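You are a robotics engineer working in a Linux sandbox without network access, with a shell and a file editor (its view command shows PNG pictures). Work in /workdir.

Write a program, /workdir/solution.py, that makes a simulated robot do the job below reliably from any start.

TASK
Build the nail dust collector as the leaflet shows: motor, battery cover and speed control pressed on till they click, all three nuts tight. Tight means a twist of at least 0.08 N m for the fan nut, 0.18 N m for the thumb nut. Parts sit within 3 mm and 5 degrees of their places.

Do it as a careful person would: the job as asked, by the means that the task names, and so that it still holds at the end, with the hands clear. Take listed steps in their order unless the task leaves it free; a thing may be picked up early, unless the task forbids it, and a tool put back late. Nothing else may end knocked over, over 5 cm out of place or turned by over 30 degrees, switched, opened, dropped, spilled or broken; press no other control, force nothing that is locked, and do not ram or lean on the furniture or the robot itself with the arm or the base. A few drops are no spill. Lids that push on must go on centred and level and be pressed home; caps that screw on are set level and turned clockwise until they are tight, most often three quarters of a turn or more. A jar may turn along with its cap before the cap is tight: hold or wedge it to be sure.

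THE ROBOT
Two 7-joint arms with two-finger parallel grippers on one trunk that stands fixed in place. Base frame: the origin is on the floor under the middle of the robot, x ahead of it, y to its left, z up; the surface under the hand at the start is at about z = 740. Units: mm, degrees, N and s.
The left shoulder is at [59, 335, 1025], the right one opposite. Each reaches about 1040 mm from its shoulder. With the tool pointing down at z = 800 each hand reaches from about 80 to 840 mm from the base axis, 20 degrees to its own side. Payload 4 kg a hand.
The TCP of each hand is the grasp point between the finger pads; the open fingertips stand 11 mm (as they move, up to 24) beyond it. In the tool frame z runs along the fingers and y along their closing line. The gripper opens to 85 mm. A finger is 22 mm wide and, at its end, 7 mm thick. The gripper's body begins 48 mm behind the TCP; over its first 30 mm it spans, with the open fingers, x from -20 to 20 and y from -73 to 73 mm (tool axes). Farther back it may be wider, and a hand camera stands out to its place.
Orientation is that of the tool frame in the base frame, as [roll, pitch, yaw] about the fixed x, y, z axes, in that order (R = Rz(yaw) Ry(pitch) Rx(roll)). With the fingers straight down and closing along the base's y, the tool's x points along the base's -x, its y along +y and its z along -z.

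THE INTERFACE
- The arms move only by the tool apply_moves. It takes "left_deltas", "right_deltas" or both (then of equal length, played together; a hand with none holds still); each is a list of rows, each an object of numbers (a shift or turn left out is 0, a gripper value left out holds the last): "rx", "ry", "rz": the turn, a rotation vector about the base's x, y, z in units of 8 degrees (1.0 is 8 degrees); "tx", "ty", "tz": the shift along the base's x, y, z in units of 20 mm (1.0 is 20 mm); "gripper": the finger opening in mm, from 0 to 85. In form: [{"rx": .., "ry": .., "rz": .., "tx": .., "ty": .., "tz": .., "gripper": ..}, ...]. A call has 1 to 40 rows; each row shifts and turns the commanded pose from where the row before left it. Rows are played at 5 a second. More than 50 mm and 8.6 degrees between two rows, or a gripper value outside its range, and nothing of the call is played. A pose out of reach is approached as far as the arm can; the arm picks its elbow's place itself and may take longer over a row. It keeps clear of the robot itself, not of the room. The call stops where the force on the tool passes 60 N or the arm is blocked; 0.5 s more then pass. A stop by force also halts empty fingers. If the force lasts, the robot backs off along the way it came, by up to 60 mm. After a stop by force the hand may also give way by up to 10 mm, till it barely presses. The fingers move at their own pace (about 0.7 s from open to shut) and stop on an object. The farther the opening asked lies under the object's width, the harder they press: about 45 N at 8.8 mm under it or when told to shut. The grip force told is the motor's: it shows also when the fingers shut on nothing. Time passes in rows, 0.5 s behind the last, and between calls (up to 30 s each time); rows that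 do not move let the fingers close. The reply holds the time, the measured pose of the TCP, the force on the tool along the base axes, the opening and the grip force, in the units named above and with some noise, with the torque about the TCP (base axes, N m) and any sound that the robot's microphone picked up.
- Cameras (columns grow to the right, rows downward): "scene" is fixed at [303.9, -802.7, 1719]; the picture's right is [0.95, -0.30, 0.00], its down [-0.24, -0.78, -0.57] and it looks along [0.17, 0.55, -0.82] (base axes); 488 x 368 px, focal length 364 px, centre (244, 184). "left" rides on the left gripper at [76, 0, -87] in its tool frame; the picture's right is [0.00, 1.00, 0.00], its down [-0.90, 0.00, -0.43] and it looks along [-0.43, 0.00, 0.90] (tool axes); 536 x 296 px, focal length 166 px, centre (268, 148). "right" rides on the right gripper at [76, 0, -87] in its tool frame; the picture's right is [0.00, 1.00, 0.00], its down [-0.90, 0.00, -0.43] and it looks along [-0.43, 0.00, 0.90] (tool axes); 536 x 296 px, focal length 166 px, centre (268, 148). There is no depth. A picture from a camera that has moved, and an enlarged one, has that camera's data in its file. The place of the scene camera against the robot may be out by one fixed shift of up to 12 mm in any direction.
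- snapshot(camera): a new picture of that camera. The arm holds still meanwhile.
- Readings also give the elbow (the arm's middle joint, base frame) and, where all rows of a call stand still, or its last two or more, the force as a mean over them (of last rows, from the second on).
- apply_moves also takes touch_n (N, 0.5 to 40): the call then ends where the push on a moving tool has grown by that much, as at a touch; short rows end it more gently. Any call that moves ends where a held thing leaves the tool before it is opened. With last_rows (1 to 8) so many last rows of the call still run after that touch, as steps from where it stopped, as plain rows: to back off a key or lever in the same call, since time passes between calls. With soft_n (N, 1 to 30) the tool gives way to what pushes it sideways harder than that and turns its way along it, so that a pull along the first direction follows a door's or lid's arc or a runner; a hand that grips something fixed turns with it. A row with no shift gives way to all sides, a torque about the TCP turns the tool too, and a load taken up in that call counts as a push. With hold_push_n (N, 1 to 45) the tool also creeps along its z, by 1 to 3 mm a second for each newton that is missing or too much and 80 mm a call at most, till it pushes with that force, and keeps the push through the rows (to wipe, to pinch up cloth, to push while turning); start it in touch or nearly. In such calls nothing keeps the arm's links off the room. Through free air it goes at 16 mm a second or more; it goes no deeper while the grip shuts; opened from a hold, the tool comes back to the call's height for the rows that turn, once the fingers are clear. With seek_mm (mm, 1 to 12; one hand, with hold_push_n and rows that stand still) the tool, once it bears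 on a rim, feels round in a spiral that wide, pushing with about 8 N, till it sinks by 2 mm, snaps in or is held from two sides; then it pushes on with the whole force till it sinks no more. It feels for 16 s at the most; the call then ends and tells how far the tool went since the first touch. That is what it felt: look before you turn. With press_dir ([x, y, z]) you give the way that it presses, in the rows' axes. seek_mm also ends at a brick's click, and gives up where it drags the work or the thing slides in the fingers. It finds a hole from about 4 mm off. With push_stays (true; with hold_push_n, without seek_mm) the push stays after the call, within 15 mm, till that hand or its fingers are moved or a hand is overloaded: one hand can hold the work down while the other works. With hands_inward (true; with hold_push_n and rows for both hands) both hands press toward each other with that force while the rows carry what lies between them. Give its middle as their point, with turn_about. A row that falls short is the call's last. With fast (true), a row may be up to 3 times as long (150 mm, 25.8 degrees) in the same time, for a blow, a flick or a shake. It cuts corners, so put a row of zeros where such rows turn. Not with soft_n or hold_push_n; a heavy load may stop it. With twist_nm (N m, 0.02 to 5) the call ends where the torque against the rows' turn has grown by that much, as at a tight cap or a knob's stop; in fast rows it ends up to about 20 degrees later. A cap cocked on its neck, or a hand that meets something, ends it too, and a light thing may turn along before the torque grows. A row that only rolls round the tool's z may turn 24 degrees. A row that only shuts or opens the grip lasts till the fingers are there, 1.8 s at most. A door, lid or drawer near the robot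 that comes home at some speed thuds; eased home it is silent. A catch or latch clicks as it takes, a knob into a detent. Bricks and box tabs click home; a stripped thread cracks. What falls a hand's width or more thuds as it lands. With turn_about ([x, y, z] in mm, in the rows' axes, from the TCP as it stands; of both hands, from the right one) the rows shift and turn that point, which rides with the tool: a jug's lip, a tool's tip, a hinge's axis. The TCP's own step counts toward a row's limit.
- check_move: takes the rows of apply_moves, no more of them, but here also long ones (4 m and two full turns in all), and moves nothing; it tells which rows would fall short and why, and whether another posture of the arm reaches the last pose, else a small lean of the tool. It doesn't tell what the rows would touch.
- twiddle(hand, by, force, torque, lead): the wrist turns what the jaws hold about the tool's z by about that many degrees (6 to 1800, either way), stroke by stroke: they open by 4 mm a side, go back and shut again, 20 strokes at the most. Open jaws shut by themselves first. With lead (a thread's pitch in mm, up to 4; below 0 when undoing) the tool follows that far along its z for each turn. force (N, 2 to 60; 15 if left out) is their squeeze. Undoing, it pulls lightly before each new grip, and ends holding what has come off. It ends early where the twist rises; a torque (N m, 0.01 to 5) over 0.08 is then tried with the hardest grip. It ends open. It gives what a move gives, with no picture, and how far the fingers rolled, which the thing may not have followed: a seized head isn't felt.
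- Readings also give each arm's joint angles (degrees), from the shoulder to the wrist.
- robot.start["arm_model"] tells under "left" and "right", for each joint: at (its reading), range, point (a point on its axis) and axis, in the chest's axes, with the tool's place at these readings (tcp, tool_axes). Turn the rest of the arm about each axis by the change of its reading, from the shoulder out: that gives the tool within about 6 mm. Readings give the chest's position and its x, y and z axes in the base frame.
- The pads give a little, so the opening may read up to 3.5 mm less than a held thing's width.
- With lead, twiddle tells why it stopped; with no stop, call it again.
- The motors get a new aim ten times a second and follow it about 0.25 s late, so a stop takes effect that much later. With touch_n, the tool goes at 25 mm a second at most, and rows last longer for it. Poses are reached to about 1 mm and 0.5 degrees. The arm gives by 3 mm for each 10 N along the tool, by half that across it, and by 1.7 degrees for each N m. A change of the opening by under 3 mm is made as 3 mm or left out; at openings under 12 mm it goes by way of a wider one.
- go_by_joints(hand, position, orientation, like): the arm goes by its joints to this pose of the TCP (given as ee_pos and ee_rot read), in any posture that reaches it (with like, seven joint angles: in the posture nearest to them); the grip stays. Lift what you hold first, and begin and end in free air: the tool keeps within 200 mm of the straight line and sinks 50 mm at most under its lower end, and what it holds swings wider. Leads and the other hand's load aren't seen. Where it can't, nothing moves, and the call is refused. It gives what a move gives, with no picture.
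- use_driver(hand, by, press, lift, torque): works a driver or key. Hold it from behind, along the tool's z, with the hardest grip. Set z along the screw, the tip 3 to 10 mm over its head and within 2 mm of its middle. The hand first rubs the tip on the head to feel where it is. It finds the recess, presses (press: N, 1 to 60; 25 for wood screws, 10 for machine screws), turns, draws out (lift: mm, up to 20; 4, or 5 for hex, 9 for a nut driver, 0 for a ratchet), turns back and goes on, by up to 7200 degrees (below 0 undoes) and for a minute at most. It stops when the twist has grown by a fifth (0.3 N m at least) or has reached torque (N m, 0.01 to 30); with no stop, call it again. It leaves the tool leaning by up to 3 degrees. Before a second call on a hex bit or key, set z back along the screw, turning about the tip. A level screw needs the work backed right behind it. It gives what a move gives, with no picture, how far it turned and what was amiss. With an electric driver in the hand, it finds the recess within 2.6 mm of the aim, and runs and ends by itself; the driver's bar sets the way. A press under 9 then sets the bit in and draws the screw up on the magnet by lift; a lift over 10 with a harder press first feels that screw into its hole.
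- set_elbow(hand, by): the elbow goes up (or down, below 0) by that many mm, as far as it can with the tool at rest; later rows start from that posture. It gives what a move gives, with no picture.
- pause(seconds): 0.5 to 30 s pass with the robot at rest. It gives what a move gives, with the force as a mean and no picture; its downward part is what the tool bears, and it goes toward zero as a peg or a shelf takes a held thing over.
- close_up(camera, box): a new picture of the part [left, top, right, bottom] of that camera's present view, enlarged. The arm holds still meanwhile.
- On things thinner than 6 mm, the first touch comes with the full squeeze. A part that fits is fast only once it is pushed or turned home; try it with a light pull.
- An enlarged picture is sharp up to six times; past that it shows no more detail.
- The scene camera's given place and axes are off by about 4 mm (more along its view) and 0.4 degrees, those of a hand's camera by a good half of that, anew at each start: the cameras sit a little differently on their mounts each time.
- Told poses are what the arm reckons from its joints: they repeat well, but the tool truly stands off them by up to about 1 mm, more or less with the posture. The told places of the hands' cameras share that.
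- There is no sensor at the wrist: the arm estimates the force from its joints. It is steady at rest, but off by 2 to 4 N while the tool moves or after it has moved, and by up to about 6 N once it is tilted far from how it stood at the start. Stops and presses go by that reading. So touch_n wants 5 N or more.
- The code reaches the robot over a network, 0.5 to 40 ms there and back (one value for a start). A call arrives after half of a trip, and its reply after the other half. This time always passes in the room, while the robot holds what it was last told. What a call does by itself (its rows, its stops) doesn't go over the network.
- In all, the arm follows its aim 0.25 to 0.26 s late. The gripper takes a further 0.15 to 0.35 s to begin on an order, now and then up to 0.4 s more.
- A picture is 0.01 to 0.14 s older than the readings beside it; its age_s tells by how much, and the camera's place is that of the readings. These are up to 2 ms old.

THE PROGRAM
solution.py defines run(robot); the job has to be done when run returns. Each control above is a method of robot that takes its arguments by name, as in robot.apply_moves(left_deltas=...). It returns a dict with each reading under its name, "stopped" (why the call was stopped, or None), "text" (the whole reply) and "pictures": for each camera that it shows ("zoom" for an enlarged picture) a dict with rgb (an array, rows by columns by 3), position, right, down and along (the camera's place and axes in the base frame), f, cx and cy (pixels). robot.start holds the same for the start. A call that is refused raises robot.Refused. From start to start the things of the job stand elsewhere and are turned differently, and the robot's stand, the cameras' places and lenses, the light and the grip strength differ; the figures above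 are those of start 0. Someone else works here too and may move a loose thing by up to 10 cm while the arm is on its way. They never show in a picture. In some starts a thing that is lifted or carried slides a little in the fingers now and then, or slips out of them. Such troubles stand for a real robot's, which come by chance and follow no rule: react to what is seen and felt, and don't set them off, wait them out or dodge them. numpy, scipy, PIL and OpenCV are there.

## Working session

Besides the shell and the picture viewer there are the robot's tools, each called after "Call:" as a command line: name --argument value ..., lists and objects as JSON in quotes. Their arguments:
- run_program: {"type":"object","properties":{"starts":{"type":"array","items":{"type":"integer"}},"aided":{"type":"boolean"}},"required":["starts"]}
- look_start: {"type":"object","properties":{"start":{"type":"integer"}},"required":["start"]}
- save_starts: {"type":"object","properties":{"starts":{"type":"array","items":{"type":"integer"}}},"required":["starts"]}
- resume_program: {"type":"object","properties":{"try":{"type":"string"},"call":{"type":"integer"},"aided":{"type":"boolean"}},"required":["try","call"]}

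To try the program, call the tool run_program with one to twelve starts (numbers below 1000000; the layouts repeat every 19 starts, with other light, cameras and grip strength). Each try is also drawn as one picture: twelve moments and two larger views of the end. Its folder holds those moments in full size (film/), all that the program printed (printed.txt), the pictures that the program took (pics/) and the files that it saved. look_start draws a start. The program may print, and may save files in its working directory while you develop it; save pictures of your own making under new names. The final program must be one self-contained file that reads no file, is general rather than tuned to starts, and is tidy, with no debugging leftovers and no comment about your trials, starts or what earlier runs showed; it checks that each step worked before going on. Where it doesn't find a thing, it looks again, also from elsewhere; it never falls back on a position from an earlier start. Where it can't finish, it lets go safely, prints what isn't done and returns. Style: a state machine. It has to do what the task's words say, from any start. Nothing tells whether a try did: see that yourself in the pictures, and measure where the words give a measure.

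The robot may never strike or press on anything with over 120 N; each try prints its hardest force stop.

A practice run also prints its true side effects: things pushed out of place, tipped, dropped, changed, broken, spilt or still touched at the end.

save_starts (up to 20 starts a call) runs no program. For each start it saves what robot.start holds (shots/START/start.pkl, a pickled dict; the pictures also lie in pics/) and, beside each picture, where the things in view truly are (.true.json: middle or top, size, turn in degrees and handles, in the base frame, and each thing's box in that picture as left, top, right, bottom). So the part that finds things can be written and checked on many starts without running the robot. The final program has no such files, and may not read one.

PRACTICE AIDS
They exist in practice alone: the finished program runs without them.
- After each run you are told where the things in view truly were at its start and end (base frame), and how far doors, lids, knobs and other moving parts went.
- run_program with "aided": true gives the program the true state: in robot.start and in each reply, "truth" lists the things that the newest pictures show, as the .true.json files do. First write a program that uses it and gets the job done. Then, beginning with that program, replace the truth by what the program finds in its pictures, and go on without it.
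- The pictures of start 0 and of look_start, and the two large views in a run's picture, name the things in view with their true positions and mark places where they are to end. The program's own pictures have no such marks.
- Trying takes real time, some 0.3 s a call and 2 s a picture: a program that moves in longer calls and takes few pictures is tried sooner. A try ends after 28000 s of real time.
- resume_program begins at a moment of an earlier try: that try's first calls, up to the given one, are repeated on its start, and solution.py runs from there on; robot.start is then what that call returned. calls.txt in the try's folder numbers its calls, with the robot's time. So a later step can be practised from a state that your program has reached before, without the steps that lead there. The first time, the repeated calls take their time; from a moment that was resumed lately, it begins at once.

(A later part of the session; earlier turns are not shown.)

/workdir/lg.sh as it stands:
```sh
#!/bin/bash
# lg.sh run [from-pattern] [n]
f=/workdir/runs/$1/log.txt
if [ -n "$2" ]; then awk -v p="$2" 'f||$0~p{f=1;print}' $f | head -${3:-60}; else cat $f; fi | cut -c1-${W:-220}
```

```bash
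cd /workdir && cat src/e_plan.py
```

```text
# ----------------------------------------------------------------------------
# What is where, and how to move it
# ----------------------------------------------------------------------------

class World:
    """What is known of the things on the table, and how many steps are done."""

    def __init__(self):
        self.known = []
        self.missed = []  # things that were not where they had been
        self.dismissed = []  # seeming things that a close look did not bear out
        self.shunned = []  # spots where a part could not be set down
        self.lost_at = None
        self.done = 0
        self.calibrated = False
        self.area = None

    @property
    def step(self):
        return STEPS[self.done]

    @property
    def housing(self):
        return self.first(HOUSING)

    @property
    def loose(self):
        return [thing for thing in self.known if thing.kind.width]

    def first(self, kind):
        return next((thing for thing in self.known if thing.kind is kind), None)

    def things(self, but=None):
        """All that is known, with the parts that are built in."""
        steps = STEPS[:self.done] if self.housing else ()
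        built = [Thing(step.kind, self.housing.pose @ step.place) for step in steps]
        return [thing for thing in self.known + built if thing is not but]

    def ceiling(self, but=None):
        """A height above all things but the leaflet."""
        tops = [thing.top + 20 for thing in self.loose if thing is not but]
        return float(np.clip(max(tops, default=0), TABLE + 132, TABLE + 175))

    def lacking(self):
        """The kinds of the things that ought to be on the table and are not known, the largest first."""
        parts = [RACK] + [step.kind for step in STEPS[self.done:]] if self.calibrated else []
        wanted = [HOUSING, LEAFLET] + sorted(parts, key=lambda kind: -kind.shape.radius)
        for thing in self.known:
            wanted.remove(thing.kind)
        return wanted

    def add(self, thing):
        """Notes a thing that was found; a part of a kind that has been missed may have fallen."""
        if thing:
            thing.fallen = thing.in_doubt = any(other.kind is thing.kind for other in self.missed)
            self.known.append(thing)

    def lose(self, thing):
        """Notes that a thing is not where it was thought to be."""
        if thing in self.known:
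            self.known.remove(thing)
            self.missed.append(thing)
            self.lost_at = thing.pose.p

    def dismiss(self, thing):
        self.lose(thing)
        self.dismissed.append(thing)

    def review(self, view, held=None):
        """Follows up the known things in a new view."""
        for thing in list(self.known):
            now = thing if thing is held else follow(view, thing, self.things(but=thing))
            if now is not thing:
                self.lose(thing)
                self.add(now)

    def discover(self, views, least_support):
        """Looks in these views for what is lacking; where a thing was dismissed, only a sure match counts."""
        for kind in self.lacking():
            dismissed = [thing for thing in self.dismissed if thing.kind is kind and least_support < SURE]
            found = detect(views, kind, self.things() + dismissed, least_support)
            self.add(found and found.thing)
        if not self.lacking():
            self.lost_at = None

    def guess(self, views):
        """Takes a patch of colour for the present step's part, if none is known."""
        kind = self.step.kind
        thing = None if self.first(kind) else suspect(views, kind, self.things() + self.dismissed, self.area)
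        if thing:
            thing.fallen = thing.in_doubt = True
            self.known.append(thing)

    def free_spots(self, part):
        """Points amid the things' first places, with the room that there is about them but for the part."""
        low, high = self.area.min_bound, self.area.max_bound
        spots = vec(*itertools.product(np.arange(low[0], high[0], 25), np.arange(low[1], high[1], 25)))
        spots = spots[outside(self.area, spots) < -25]
        taken = self.things(but=part) + self.shunned + [t for t in self.missed if t.kind in self.lacking()]
        room = np.linalg.norm(spots[:, None] - np.vstack([t.cloud[:, :2] for t in taken]), axis=2).min(1)
        inside = [t.shape.distance(t.pose.inverse()(level(spots, TABLE + 1))) < 0 for t in taken]
        room[np.any(inside, 0)] = 0
        return spots, room


class Grasp(Pose):
    """The tool's pose in a part's frame, and the width that the fingers close on."""

    def __init__(self, p, R, width):
        super().__init__(p, R)
        self.width, self.opening = width, round(width + 12)


@dataclass(eq=False)
class Move:
    """One arm takes a part to a goal.

    The goal of a final move is in the housing's frame; any other sets the part
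    down where it can be taken better or is out of the way.
    """
    arm: Arm
    part: Thing
    grasp: Grasp
    goal: Pose
    final: bool
    score: float
    placed: bool = False


STROKE = 288.0
LEANS = (0, 8, -8, 16, -16, 24, -24, 30, -30, 36, -36, 42, -42, 48, 54, 60, 65)
# Where a part may be on the finger pads: so far aside of their middle and so far up from their tips.
ON_PAD = vec(*sorted(itertools.product(np.arange(-7.5, 8, 0.5), [0], np.arange(3.5, 9.5, 0.5)),
                     key=lambda spot: 0.1 * abs(spot[0]) - min(spot[2], 11 - abs(spot[0])) - 0.05 * spot[2]))


def over_table(tool, opening):
    """How far the hand could sink before it came too near the table."""
    cloud = hand_shape(round(opening)).cloud
    return np.min(tool(cloud)[:, 2] - np.where(cloud[:, 2] < -40, 10.0, 1.3)) - TABLE


def room_for(arm, tool, opening, things):
    """The gap that the hand has at this pose; under zero if it cannot be there."""
    if not arm.kinematics.reaches(tool) or over_table(tool, opening) < 0:
        return -math.inf
    return Body(hand_shape(opening), tool).gap(things, 14.0)


def in_sight(tool, part, things):
    """Whether the hand's camera sees the part's middle from this pose."""
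    point, eye = part.middle[None], tool(CAMERA.p)
    return not any(thing.could_hide(point, eye) and thing.hides(point, eye, 3.0)[0] for thing in things)


def ease(arm, tool):
    """A preference for an elbow that is not folded up and a wrist that is not wound round."""
    q = next(arm.kinematics.postures(tool))
    return -max(q[3] - 115, 0) / 4 - abs(q[4]) / 60 - abs(q[6]) / 100


def vantages(world, arm, part):
    """Three poses of the open hand, far apart, from which its camera sees the part: aslant, or else from above."""
    things, centre = world.things(but=part), part.middle
    for offset in (60, -30):
        tools = []
        for turn in range(-120, 121, 20):
            R = tool_down(arm.kinematics.azimuth(centre) + turn)
            tool = Pose(centre + offset * R[:, 0], R).at_height(world.ceiling() + 25)
            tool = arm.kinematics.within_reach(tool, centre)
            if tool and room_for(arm, tool, 85, things) > 10 and in_sight(tool, part, things):
                tools.append(tool)
        if len(tools) > 4:
            return [tools[0], tools[len(tools) // 2], tools[-1]]
    return []


def plan_final(world, arm, part):
    """The best move that takes an upright part straight to its place, or None."""
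    if part.pose.tilt > 1:
        return None
    step, kind = world.step, part.kind
    things = world.things(but=part)

    def rated(tool, opening, least):
        room = room_for(arm, tool, opening, things)
        return room + ease(arm, tool) if room >= least else -math.inf

    def taking(grasp):
        tool = part.pose @ grasp
        return rated(tool, grasp.opening, 2.0) + 6 * in_sight(tool.raised(35), part, things)

    grasps = [Grasp(UP * (kind.tips + fingertip(kind.width)), tool_down(spin), kind.width) for spin in kind.spins]
    grasp, place = max(grasps, key=taking), world.housing.pose @ step.place
    spins = kind.spins
    if step.screws:
        spins = [arm.kinematics.azimuth(place.p) + STROKE / 2 - (place @ grasp).yaw]
    put, spin = max((rated(place @ upright(0, 0, step.rest, spin) @ grasp, grasp.opening - 6, 0.0), spin)
                    for spin in spins)
    score = taking(grasp) + put / 4
    return Move(arm, part, grasp, step.place @ upright(0, 0, 0, spin), True, score) if score > -math.inf else None


def ways_to_hold(part, moves_left):
    """The holds and leans with which the part can be laid that many moves from standing, the easiest first.

    Each comes as its drawback, the width, the point between the fingers and
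    the tool's axes in the part's frame, and the attitude that the part gets.
    """
    kind, up, ways = part.kind, part.pose.R[2], []
    spins = np.arange(0, 180, 15) if kind.round and abs(up[2]) > 0.9 else vec(0, 180)
    for rank, (width, axes, point) in enumerate(kind.holds):
        for spin, quarter in itertools.product(spins + heading(up) * kind.round, range(4)):
            hold = upright(0, 0, 0, spin) @ Pose(point, axes)
            slant, turned = abs(up @ hold.R[:, 1]), rot_y(90 * quarter) @ hold.R.T
            if slant > 0.6 or kind.moves_to_stand(turned) != moves_left:
                continue
            attitude = resting(kind, turned)
            for side, lean in itertools.product((0, 180), LEANS):
                R = turned.T @ tool_down(side, lean)
                steepest = max(180 - Pose(R=part.pose.R @ R).tilt, abs(lean))
                if steepest < 66:
                    ways.append((steepest / 8 + 10 * slant + 3 * rank, width, hold.p, R, attitude))
    return sorted(ways, key=lambda way: way[0])


def possible_grasps(arm, part, things, moves_left):
    """Those of these ways for which the hand has room, as score, grasp and attitude, the best first."""
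    found, alone = [], [Body(part.shape, Pose())]
    for drawback, width, point, R, attitude in ways_to_hold(part, moves_left):
        at_tips, spots = Pose(point - R[:, 2] * fingertip(width), R), ON_PAD
        for tool in (part.pose @ at_tips, attitude @ at_tips):
            spots = spots[over_table(tool, width) + spots @ tool.R[2] > 0]
        while len(spots):
            grasp = Grasp(at_tips(spots[0]), R, width)
            tool = part.pose @ grasp
            room = room_for(arm, tool, grasp.opening, things)
            if room >= 2.0 and Body(hand_shape(grasp.opening), grasp).gap(alone) > 1.5:
                sight = in_sight(tool.raised(35), part, things)
                found.append((room + ease(arm, tool) + 4 * sight + spots[0, 2] / 3 - drawback, grasp, attitude))
                break
            spots = spots[np.linalg.norm(spots - spots[0], axis=1) > 3.5] if room > -6 else []
        if len(found) == 30:
            break
    return sorted(found, key=lambda option: -option[0])


def plan_set_down(world, arm, part, grasps, onward):
    """The best move that rests the part on a free spot with one of these grasps, or None.

    `onward` rates what can be done with it from there, or gives None.
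    """
    if not grasps:
        return None
    things, place = world.things(but=part), (world.housing or part).pose.p
    spots, rooms = world.free_spots(part)
    rooms -= np.linalg.norm(grasps[0][2](part.shape.cloud)[:, :2], axis=1).max()
    merit = np.minimum(rooms, 70) - 0.05 * (np.linalg.norm(spots - part.pose.p[:2], axis=1)
                                            + np.linalg.norm(spots - place[:2], axis=1))
    moves, tried = [], []
    for index in np.argsort(-merit):
        if rooms[index] < 5 or any(norm(spots[index] - spot) < 40 for spot in tried):
            continue
        tried.append(spots[index])
        options = []
        for (score, grasp, attitude), yaw in itertools.product(grasps[:5], range(0, 360, 30)):
            goal = upright(*spots[index], 0, yaw) @ attitude
            room = room_for(arm, goal @ grasp, grasp.opening, things)
            if room >= 6.0 and arm.kinematics.reaches((goal @ grasp).raised(70)):
                options.append(Move(arm, part, grasp, goal, False, score + room + ease(arm, goal @ grasp)))
        best = max(options, key=lambda move: move.score, default=None)
        prospect = onward(best.goal) if best and Body(part.shape, best.goal).gap(things) > 4 else None
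        if prospect is not None:
            best.score += prospect + merit[index] / 10
            moves.append(best)
        if len(moves) == 3:
            break
    return max(moves, key=lambda move: move.score, default=None)


def plan_righting(world, arms, moves_left, arm, part):
    """Lays the part that many moves from standing, on a spot from where it can go on."""
    things, start = world.things(but=part), part.pose

    def onward(pose):
        part.pose = pose
        if moves_left:
            scores = [way[0] for other in arms for way in possible_grasps(other, part, things, moves_left - 1)]
        else:
            scores = [move.score for other in arms if (move := plan_final(world, other, part))]
        part.pose = start
        return max(scores, default=None)

    if moves_left > part.kind.moves_to_stand(start.R):
        return None
    return plan_set_down(world, arm, part, possible_grasps(arm, part, things, moves_left), onward)


def plan_clearing(world, arms, arm, part):
    """Takes a neighbour that is in the way of the part to a free spot."""
    def onward(pose):
        return 0.0 if norm(pose.p - part.pose.p) > 170 else None

    def grasps_as_it_lies(by, thing, things):
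        return possible_grasps(by, thing, things, thing.kind.moves_to_stand(thing.pose.R))

    def free_without(other):
        rest = [thing for thing in world.things(but=part) if thing is not other]
        return any(grasps_as_it_lies(any_arm, part, rest) for any_arm in arms)

    if free_without(None):
        return None
    for other in sorted(world.loose, key=lambda thing: norm(thing.pose.p - part.pose.p))[1:4]:
        if free_without(other):
            move = plan_set_down(world, arm, other, grasps_as_it_lies(arm, other, world.things(but=other)), onward)
            if move:
                return move
    return None


def plan_move(world, arms, last_arm):
    """The next move for the present step, or None."""
    pairs = [(arm, part) for part in world.loose if part.kind is world.step.kind for arm in arms]
    for plan in (functools.partial(plan_final, world),
                 *(functools.partial(plan_righting, world, arms, moves_left) for moves_left in range(3)),
                 functools.partial(plan_clearing, world, arms)):
        moves = [move for move in itertools.starmap(plan, pairs) if move]
        if moves:
            return max(moves, key=lambda move: move.score + 2 * (move.arm is last_arm))
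    return None
```

```bash
cd /workdir && cat cl.sh; ls runs | tail -30
```

```text
#!/bin/bash
# compact log: cl.sh run pattern n
W=400 ./lg.sh "$@" | sed -E "s/apply//; s/, 'press_dir.*\]\}/}/; s/q\[[^]]*\]//; s/STOP:stopped in row/STOP/; s/\{'(hold_push|touch|twist)_(n|nm)': /\{\1 /; s/ +/ /g; s/\(left hand\)|\(right hand\)//; s/the force on the tool changed.*/touch/" | cut -c1-${C:-170}
028_start22
028_start23
028_start27
028_start28
028_start31
028_start32
028_start33
028_start34
028_start35
028_start36
028_start37
029_start0
029_start28
029_start32
029_start33
029_start36
029_start4
030_start38
030_start39
030_start40
030_start41
030_start42
030_start43
030_start44
030_start45
030_start46
030_start47
031_start44
032_start44
033_start44
```

```bash
cd /workdir && cat lg.sh; grep -nE "^==|DROP|MADE|MOVE|SUSPECT|TROUBLE" runs/030_start43/log.txt | cut -c1-220 | awk 'NR<=12 || 1' | tail -n +1 | grep -nE "TROUBLE|MOVE|MADE|SUSPECT" | cut -c1-240 | head -60
```

```text
#!/bin/bash
# lg.sh run [from-pattern] [n]
f=/workdir/runs/$1/log.txt
if [ -n "$2" ]; then awk -v p="$2" 'f||$0~p{f=1;print}' $f | head -${3:-60}; else cat $f; fi | cut -c1-${W:-220}
1:33:  96.2 !! TROUBLE Trouble there was no room to take the fan motor
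2:53: 170.0   MADE fan motor ['v11', 'v12', 'v13'] guess [767.9 -82.  758. ] t90 -> [767.8 -81.8 757.9] t90 | truth e0.9 t90 z[740.0, 776.0] cpu 5
3:55: 170.0   MOVE right fan motor to [523.   61.7 757.9] from [ 756.7 -100.3  757.9] lean 8 > 8 w 18 tilt 90 > 90 cpu 2.9
4:100: 246.8   MADE fan motor ['v20', 'v21', 'v22'] guess [512.2  80.3 757.9] t90 -> [510.3  78.9 757.9] t90 | truth e0.4 t90 z[737.0, 779.0] cpu 3
5:102: 246.8   MOVE left fan motor to [487.2 130.3 740. ] from [520.9  60.2 757.9] lean 48 > 42 w 36 tilt 90 > 0 cpu 2.8
6:148: 333.1   MADE fan motor ['v28', 'v29', 'v30'] guess [487.2 130.3 761.5] t0 -> [487.4 130.4 761.5] t0 | truth e0.8 t0 z[740.0, 784.0] cpu 4
7:151: 344.9   MOVE right fan motor final from [487.4 130.4 740. ] lean 0 > 0 w 36 tilt 0 > 0 cpu 0.2
8:202: 405.6   MOVE right fan wheel to [487.9 205.  740. ] from [501.5 265.5 740. ] lean 8 > 8 w 30 tilt 0 > 0 cpu 3.8
9:235: 443.8   MOVE right fan wheel final from [487.9 205.  740. ] lean 0 > 0 w 30 tilt 0 > 0 cpu 0.3
10:275: 481.2   MOVE right fan nut final from [ 476.6 -121.7  740. ] lean 0 > 0 w 25 tilt 0 > 0 cpu 0.3
11:396: 662.9   MOVE right battery final from [ 421.2 -339.8  740. ] lean 0 > 0 w 18 tilt 0 > 0 cpu 0.6
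12:440: 710.1   MOVE right battery to [512.2 130.3 740. ] from [ 754.2 -142.1  740. ] lean 8 > 8 w 18 tilt 0 > 0 cpu 7.8
13:473: 750.8   MOVE right battery final from [512.2 130.3 740. ] lean 0 > 0 w 18 tilt 0 > 0 cpu 0.4
14:517: 794.3   MOVE right battery to [ 737.2 -494.7  740. ] from [ 899.5 -392.8  740. ] lean 30 > 30 w 18 tilt 0 > 0 cpu 4.6
15:552: 836.7   MOVE right battery final from [ 737.2 -494.7  740. ] lean 0 > 0 w 18 tilt 0 > 0 cpu 0.2
16:596: 879.3   MOVE right battery cover final from [ 607.6 -626.3  740. ] lean 0 > 0 w 34 tilt 0 > 0 cpu 0.0
17:645: 933.1   MOVE right speed control final from [ 466.3 -180.1  740. ] lean 0 > 0 w 24 tilt 0 > 0 cpu 0.4
18:659: 961.9   MADE speed control ['v101', 'v102', 'v103'] guess [ 465.  -187.8  748.2] t0 -> [ 465.3 -187.8  748.2] t0 | truth e0.4 t0 z[740.0, 756.0] cpu 3
19:661: 961.9   MOVE right speed control final from [ 465.3 -187.8  740. ] lean 0 > 0 w 24 tilt 0 > 0 cpu 0.3
20:709:1017.1   MOVE right filter final from [ 553.7 -461.6  740. ] lean 0 > 0 w 6 tilt 0 > 0 cpu 0.1
21:752:1068.3   MOVE right filter final from [ 536.1 -354.5  740. ] lean 0 > 0 w 6 tilt 0 > 0 cpu 0.0
22:773:1089.5 !! TROUBLE Slipped the part slipped out of the fingers
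23:791:1122.0   MADE filter ['v124', 'v125', 'v126'] guess [ 538.9 -353.6  752.2] t0 -> [ 540.4 -353.4  752.2] t0 | truth e1.1 t0 z[740.0, 765.0] cpu 1
24:793:1122.0   MOVE right filter final from [ 540.4 -353.4  740. ] lean 0 > 0 w 6 tilt 0 > 0 cpu 0.0
25:836:1162.0   MOVE right grille to [537.2 205.3 740. ] from [686.4 143.1 740. ] lean 16 > 16 w 6 tilt 0 > 0 cpu 3.6
26:869:1199.6   MOVE right grille final from [537.2 205.3 740. ] lean 0 > 0 w 6 tilt 0 > 0 cpu 0.0
27:913:1241.1   MOVE right thumb nut final from [429.3  40.5 740. ] lean 0 > 0 w 25 tilt 0 > 0 cpu 0.2
28:931:1262.2 !! TROUBLE Slipped the part slipped out of the fingers
29:951:1301.1   MADE thumb nut ['v152', 'v153', 'v154'] guess [454.3  38.9 745.8] t0 -> [455.7  38.7 745.8] t0 | truth e0.5 t0 z[740.0, 752.0] cpu 3
30:953:1301.1   MOVE left thumb nut final from [455.7  38.7 740. ] lean 0 > 0 w 25 tilt 0 > 0 cpu 0.3
31:970:1325.3 !! TROUBLE Slipped the part slipped out of the fingers
32:989:1362.1   MADE thumb nut ['v159', 'v160', 'v161'] guess [427.9 -15.3 745.8] t0 -> [429.5 -15.2 745.8] t0 | truth e0.5 t0 z[740.0, 752.0] cpu 3
33:991:1362.1   MOVE right thumb nut final from [429.5 -15.2 740. ] lean 0 > 0 w 25 tilt 0 > 0 cpu 0.3
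34:1112:1554.4   MOVE right thumb nut final from [ 426.4 -401.4  740. ] lean 0 > 0 w 25 tilt 0 > 0 cpu 0.1
35:1129:1576.0 !! TROUBLE Slipped the part slipped out of the fingers
36:1147:1605.7   MADE thumb nut ['v175', 'v176', 'v177'] guess [ 438.5 -316.6  745.8] t0 -> [ 439.4 -316.4  745.8] t0 | truth e0.6 t0 z[740.0, 752.0] cpu 4
37:1149:1605.7   MOVE right thumb nut final from [ 439.4 -316.4  740. ] lean 0 > 0 w 25 tilt 0 > 0 cpu 0.1
38:1278:1799.7   MOVE right wrist pad final from [ 564.1 -540.7  740. ] lean 0 > 0 w 43 tilt 0 > 0 cpu 0.0
39:1300:1823.6 !! TROUBLE Slipped the part slipped out of the fingers
40:1318:1854.2   MADE wrist pad ['v192', 'v193', 'v194'] guess [ 577.  -525.9  755.5] t0 -> [ 576.9 -528.8  755.5] t180 | truth e1.0 t180 z[740.0, 771.0] cpu 2
41:1320:1854.2   MOVE right wrist pad to [ 595.  -433.1  815. ] from [ 576.9 -528.8  771. ] lean 48 > 42 w 43 tilt 180 > 90 cpu 1.0
42:1363:1940.7   MADE wrist pad ['v200', 'v201', 'v202'] guess [ 587.2 -419.7  815. ] t90 -> [ 543.2 -345.1  755.5] t180 | truth e0.6 t180 z[740.0, 771.0] cpu 3
43:1373:1972.9   MADE wrist pad ['v203', 'v204', 'v205'] guess [ 543.2 -345.1  755.5] t180 -> [ 543.5 -344.9  755.5] t180 | truth e0.7 t180 z[740.0, 771.0] cpu 3
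44:1375:1972.9   MOVE right wrist pad to [ 570.  -383.1  815. ] from [ 543.5 -344.9  771. ] lean 48 > 42 w 43 tilt 180 > 90 cpu 3.3
45:1399:2018.6 !! TROUBLE Trouble the hand met something on its way down
46:1410:2042.8 !! TROUBLE Trouble the hand met something on its way down
47:1421:2055.9 !! TROUBLE Trouble the hand met something on its way down
48:1431:2064.8 !! TROUBLE Trouble the hand met something on its way down
49:1441:2073.3 !! TROUBLE Trouble the hand met something on its way down
50:1451:2085.8 !! TROUBLE Trouble the hand met something on its way down
51:1462:2097.6 !! TROUBLE Trouble the hand met something on its way down
52:1473:2109.9 !! TROUBLE Trouble the hand met something on its way down
53:1483:2119.3 !! TROUBLE Trouble the hand met something on its way down
54:1493:2127.6 !! TROUBLE Trouble the hand met something on its way down
55:1504:2139.9 !! TROUBLE Trouble the hand met something on its way down
56:1516:2155.2 !! TROUBLE Trouble the hand met something on its way down
57:1527:2169.6 !! TROUBLE Trouble the hand met something on its way down
58:1537:2176.7 !! TROUBLE Trouble the hand met something on its way down
59:1548:2199.7 !! TROUBLE Trouble the hand met something on its way down
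60:1558:2207.2 !! TROUBLE Trouble the hand met something on its way down
```

```bash
cd /workdir && cat src/b_shapes.py | sed -n 150,404p
```

```text
        cloud, gap = self.cloud, enough
        for other in others:
            near = cloud[np.linalg.norm(cloud - other.pose.p, axis=1) < other.shape.radius + gap]
            if len(near):
                gap = min(gap, other.shape.distance(other.pose.inverse()(near)).min(),
                          self.shape.distance(self.pose.inverse()(other.cloud)).min())
        return float(gap)


def fingertip(opening):
    """How far the fingertips stand beyond the TCP; they swing on a linkage."""
    sideways = 37.6 - (85 - opening) / 2
    return 11 + 13 * (math.sqrt(57.15 ** 2 - sideways ** 2) - 43.04) / 14.1


@functools.lru_cache(maxsize=None)
def hand_shape(opening):
    """The gripper with its camera and wrist, in the tool frame."""
    shape, tip, half = Shape(), fingertip(opening), opening / 2
    for side in (1, -1):
        def section(half_x, inner, outer):
            return rectangle(half_x, (outer - inner) / 2, (0, side * (half + (inner + outer) / 2)))
        shape.block((section(11, 0, 7), tip), (section(11, 0, 14), tip - 35))
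        shape.block((section(14, 0, 14), tip - 35), (section(19, 0, 32), tip - 45),
                    (section(19, 0, 32), -48))
    shape.prism(rectangle(20, 61 + opening / 7), -78, -48)
    shape.prism(ring(46, 8), -310, -78)
    return shape.prism(rectangle(33, 28, (70, 0)), -130, -86, opaque=False)


def housing_shape():
    """Origin under the chamber's middle, x to the back, the deck toward -y."""
    shape = Shape(5.0)
    for side in (1, -1):
        shape.prism(rectangle(3.2, 86, (side * 71.8, 0)), 0, 83)
        shape.prism(rectangle(75, 8.1, (0, side * 77.9)), 0, 83)
        shape.prism(ring(2.7, 6, (0, side * 78)), 83, 96.5).circle(2.2, 96.5, (0, side * 78))
        shape.prism(ring(3, 6, (-102, side * 50)), 52, 62.5).circle(2.8, 62.5, (-102, side * 50))
    shape.prism(rectangle(75, 86), 0, 6)
    shape.prism(rectangle(75, 35, (0, -121)), 0, 42)
    shape.prism(rectangle(25, 86, (-100, 0)), 0, 52)
    shape.prism(rectangle(37.3, 13.25, (24, -124)), 42, 48)
    shape.loop(rectangle(75, 86), 82.6, 8).loop(rectangle(68.6, 69.8), 82.6, 4)
    shape.line((-66, -156, 41.6), (66, -156, 41.6))
    shape.line((-125, -77, 51.6), (-125, 77, 51.6))
    for side in (1, -1):
        shape.line((side * 75, -147, 41.6), (side * 75, -94, 41.6))
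        shape.line((-116, side * 86, 51.6), (-83, side * 86, 51.6))
    shape.loop(rectangle(37.3, 13.25, (24, -124)), 47.6, 3)
    for x in (0, 24, 48):
        shape.circle(9.4, 47.4, (x, -124))
    return shape


def motor_shape():
    shape = Shape().cylinder(18, 0, 18).cylinder(2.8, 18, 43)
    return shape.circle(18, 1).circle(17.4, 18).circle(13.9, 18).circle(2.8, 42.6)


def fan_shape():
    shape = Shape().cylinder(14.8, 0, 16.8)
    for blade in range(7):
        corners = vec((22, 6.2, 7), (52.6, 14.3, 7.3), (52.9, -16.2, 0.9), (22, -8.7, 0.5))
        corners = corners @ rot_z(blade * 360 / 7).T
        shape.block((corners[:2, :2], 7.3), (corners[:2, :2], 6), (corners[2:, :2], 0), (corners[2:, :2], 1.3))
        for a, b in zip(corners, corners[1:]):
            shape.line(a, b)
    return shape.circle(14.8, 16.8).circle(4.3, 16.8)


def nut_shape(height, collar):
    shape = Shape(2.0).cylinder(12.5, collar, height)
    if collar:
        shape.prism(ring(6.8, 16), 0, collar).circle(6.8, 0)
    return shape.circle(12.35, height).circle(3.5, height).circle(12.5, collar + 0.2).circle(3.5, 0)


def battery_shape():
    return Shape().cylinder(9, 0, 64).circle(9, 63).circle(7, 63.9).circle(9, 0.9)


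def box_shape(half_x, half_y, height):
    outline = rectangle(half_x, half_y)
    return Shape(3.0).prism(outline, 0, height).loop(outline, height, 4).loop(outline, 0, 4)


def cover_shape():
    return box_shape(41, 17, 33).loop(rectangle(38, 14), 0, 2)


def knob_shape():
    return Shape(2.0).cylinder(12, 0, 16.4).circle(11.3, 16.4).circle(12, 0.2).circle(3.5, 0)


def filter_shape():
    frame, tab = rectangle(34, 67.5), rectangle(15.8, 3)
    shape = Shape(4.0).prism(frame, 0, 13.5).prism(tab, 13.5, 24.5)
    for side in (1, -1):
        shape.loop(rectangle(31, 30.7, (0, side * 33.7)), 13.5, 2)
    return shape.loop(frame, 13.5, 3).loop(frame, 0.2, 3).loop(rectangle(31, 64.5), 0, 2).loop(tab, 24.5)


def grille_shape():
    plate, tab = rectangle(86, 75), rectangle(15.8, 3)
    shape = Shape(4.0).prism(plate, 0, 2.9).prism(tab, 2.9, 15.2).loop(plate, 2.9, 8).loop(tab, 15.2)
    return shape.circle(3.4, 2.9, (78, 0)).circle(3.4, 2.9, (-78, 0))


def pad_shape():
    shape = Shape(3.0).block((rectangle(75, 22), 0), (rectangle(75, 22), 15),
                             (rectangle(72, 19), 25), (rectangle(63, 10), 31))
    shape.line((-62, 0, 15), (62, 0, 15), 22.2)
    for side in (1, -1):
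        shape.line((side * 53, -10, 15), (side * 53, 10, 15), 22.2)
    return shape.loop(rectangle(75, 22), 1.5, 12)


def rack_shape():
    shape = box_shape(58, 20, 21.8)
    for x in (-38, 0, 38):
        shape.circle(10, 21.8, (x, 0))
    return shape


def leaflet_shape():
    """The slope of the leaflet's board, origin at the middle of its lower edge."""
    shape = Shape(6.0).block((rectangle(97, 210, (97, 0)), 0), (rectangle(5, 210, (189, 0)), 265))
    for side in (1, -1):
        shape.line((0, side * 210, 1), (62, side * 210, 90))
    return shape.line((0, -210, 1), (0, 210, 1))


@dataclass(eq=False)
class Kind:
    """A sort of thing, with its colours and the range of turns that have to be told apart.

    The fingers close on its `width` along its y axis, `tips` above its foot.
    For a part that does not stand free there are `more_holds`, each a width,
    the axes of the closing line and the point between the fingers.
    """
    name: str
    shape: Shape
    colours: set
    turn: float = 180.0
    width: float = 0.0
    tips: float = 0.0
    more_holds: tuple = ()

    @property
    def holds(self):
        return (self.width, ALONG_Y, (0, 0, self.tips + 6)), *self.more_holds

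    @property
    def round(self):
        return self.turn < 180

    @property
    def attitudes(self):
        """The ways in which it is likely to rest on the table."""
        return (np.eye(3), rot_y(90)) if self in (MOTOR, BATTERY) else (np.eye(3),)

    @property
    def shoulder(self):
        """The opening of the fingers and the height at which their tips can press on it."""
        return {MOTOR: (14, 18), FAN: (14, 17), FAN_NUT: (8, 11)}.get(self, (0, self.shape.cloud[:, 2].max()))

    @property
    def spins(self):
        """The turns about its axis in which it may be gripped or put in."""
        return range(0, 360, 15 if self.round else 180)

    @property
    def flip(self):
        """The half turn that stands it on its head."""
        return Pose(2 * self.shape.middle, rot_y(180))

    def moves_to_stand(self, R):
        """How many moves stand it up from that attitude, each a quarter turn about a level closing line."""
        lines = [axes[:, 1] for _, axes, _ in self.holds if axes is not ALONG_Z]
        if abs(R[2, 2]) > 0.7:
            return 0 if R[2, 2] > 0 else 2
        return 1 if self.round or any(abs(R[2] @ line) < 0.6 for line in lines) else 2


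class Thing(Body):
    """A thing of some kind at a pose. One that may have fallen is in doubt till it has been examined."""

    def __init__(self, kind, pose):
        super().__init__(kind.shape, pose)
        self.kind = kind
        self.fallen = self.in_doubt = False

    def play(self, shift, turn):
        """Its freedom in level axes while it rests on a level surface."""
        return shift, shift, 0, 0, 0, turn if self.kind.turn or abs(self.pose.R[2, 2]) < 0.95 else 0


ALONG_X, ALONG_Y, ALONG_Z = rot_z(90), np.eye(3), rot_y(90) @ rot_z(90)

HOUSING = Kind("housing", housing_shape(), {"grey"}, 360)
RACK = Kind("battery rack", rack_shape(), {"wood", "gold"})
LEAFLET = Kind("leaflet", leaflet_shape(), {"grey", "pink", "teal", "blue", "red", "gold"}, 50)
MOTOR = Kind("fan motor", motor_shape(), {"grey", "gold"}, 0, 36, 8,
             ((36, ALONG_Y, (0, 0, 5)), (18, ALONG_Z, (12, 0, 9)), (5.6, ALONG_Y, (0, 0, 32))))
FAN = Kind("fan wheel", fan_shape(), {"grey"}, 360 / 7, 30, 9)
FAN_NUT = Kind("fan nut", nut_shape(11, 0), {"red"}, 0, 25, 2.5,
               ((25, ALONG_Y, (0, 0, 2.5)), (11, ALONG_Z, (3, 0, 5.5))))
BATTERY = Kind("battery", battery_shape(), {"blue"}, 0, 18, 51,
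               ((18, ALONG_Y, (0, 0, 38)), (18, ALONG_Y, (0, 0, 12)), (65, ALONG_Z, (0, 0, 32))))
COVER = Kind("battery cover", cover_shape(), {"pink"}, 180, 34, 15,
             ((34, ALONG_Y, (0, 0, 10)), (34, ALONG_Y, (27, 0, 16)), (33, ALONG_Z, (0, 10, 16.5))))
KNOB = Kind("speed control", knob_shape(), {"grey"}, 0, 24, 4,
            ((24, ALONG_Y, (0, 0, 5)), (16.4, ALONG_Z, (3, 0, 8.2))))
FILTER = Kind("filter", filter_shape(), {"teal"}, 180, 6, 15.5,
              ((68, ALONG_X, (0, 0, 8)), (68, ALONG_X, (0, 45, 8)), (13.5, ALONG_Z, (24, 35, 6.7))))
GRILLE = Kind("grille", grille_shape(), {"grey"}, 180, 6, 5)
THUMB_NUT = Kind("thumb nut", nut_shape(11.6, 3), {"gold", "wood"}, 0, 25, 2.5,
                 ((25, ALONG_Y, (0, 0, 5)), (11.6, ALONG_Z, (3, 0, 5.8))))
PAD = Kind("wrist pad", pad_shape(), {"pink"}, 180, 43, 19,
           ((43, ALONG_Y, (0, 0, 12)), (43, ALONG_Y, (45, 0, 15)), (30, ALONG_Z, (0, 10, 15))))


@dataclass(eq=False)
class Step:
    """One part's place in the housing.

    Above that place its foot meets what guides it at `entry` and comes to
    `rest`. There it is let go, pressed till it clicks or screwed down. A part
    that `sinks` is let go above its place, where the fingers cannot follow it.
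    """
    kind: Kind
    place: Pose
    entry: float
    rest: float = 0.0
    clicks: bool = False
    screws: bool = False
    sinks: bool = False


STEPS = (
    Step(MOTOR, upright(0, 0, 6), 6, 1.4, clicks=True),
    Step(FAN, upright(0, 0, 24), 26),
    Step(FAN_NUT, upright(0, 0, 41), 9, 6.5, screws=True),
    Step(BATTERY, upright(48, -124, 5), 43),
    Step(BATTERY, upright(24, -124, 5), 43),
    Step(BATTERY, upright(0, -124, 5), 43),
    Step(COVER, upright(24, -124, 42), 28, 5.5, clicks=True),
    Step(KNOB, upright(-47, -124, 42), 10, 1.3, clicks=True),
    Step(FILTER, upright(0, 34.7, 56, 90), 27),
    Step(FILTER, upright(0, -34.7, 56, 90), 27),
    Step(GRILLE, upright(0, 0, 83, 90), 14),
    Step(THUMB_NUT, upright(0, 78, 86), 11, 6.4, screws=True),
    Step(THUMB_NUT, upright(0, -78, 86), 11, 6.4, screws=True),
    Step(PAD, upright(-101.5, 0, 52, 90), 17, 17, sinks=True),
)
```

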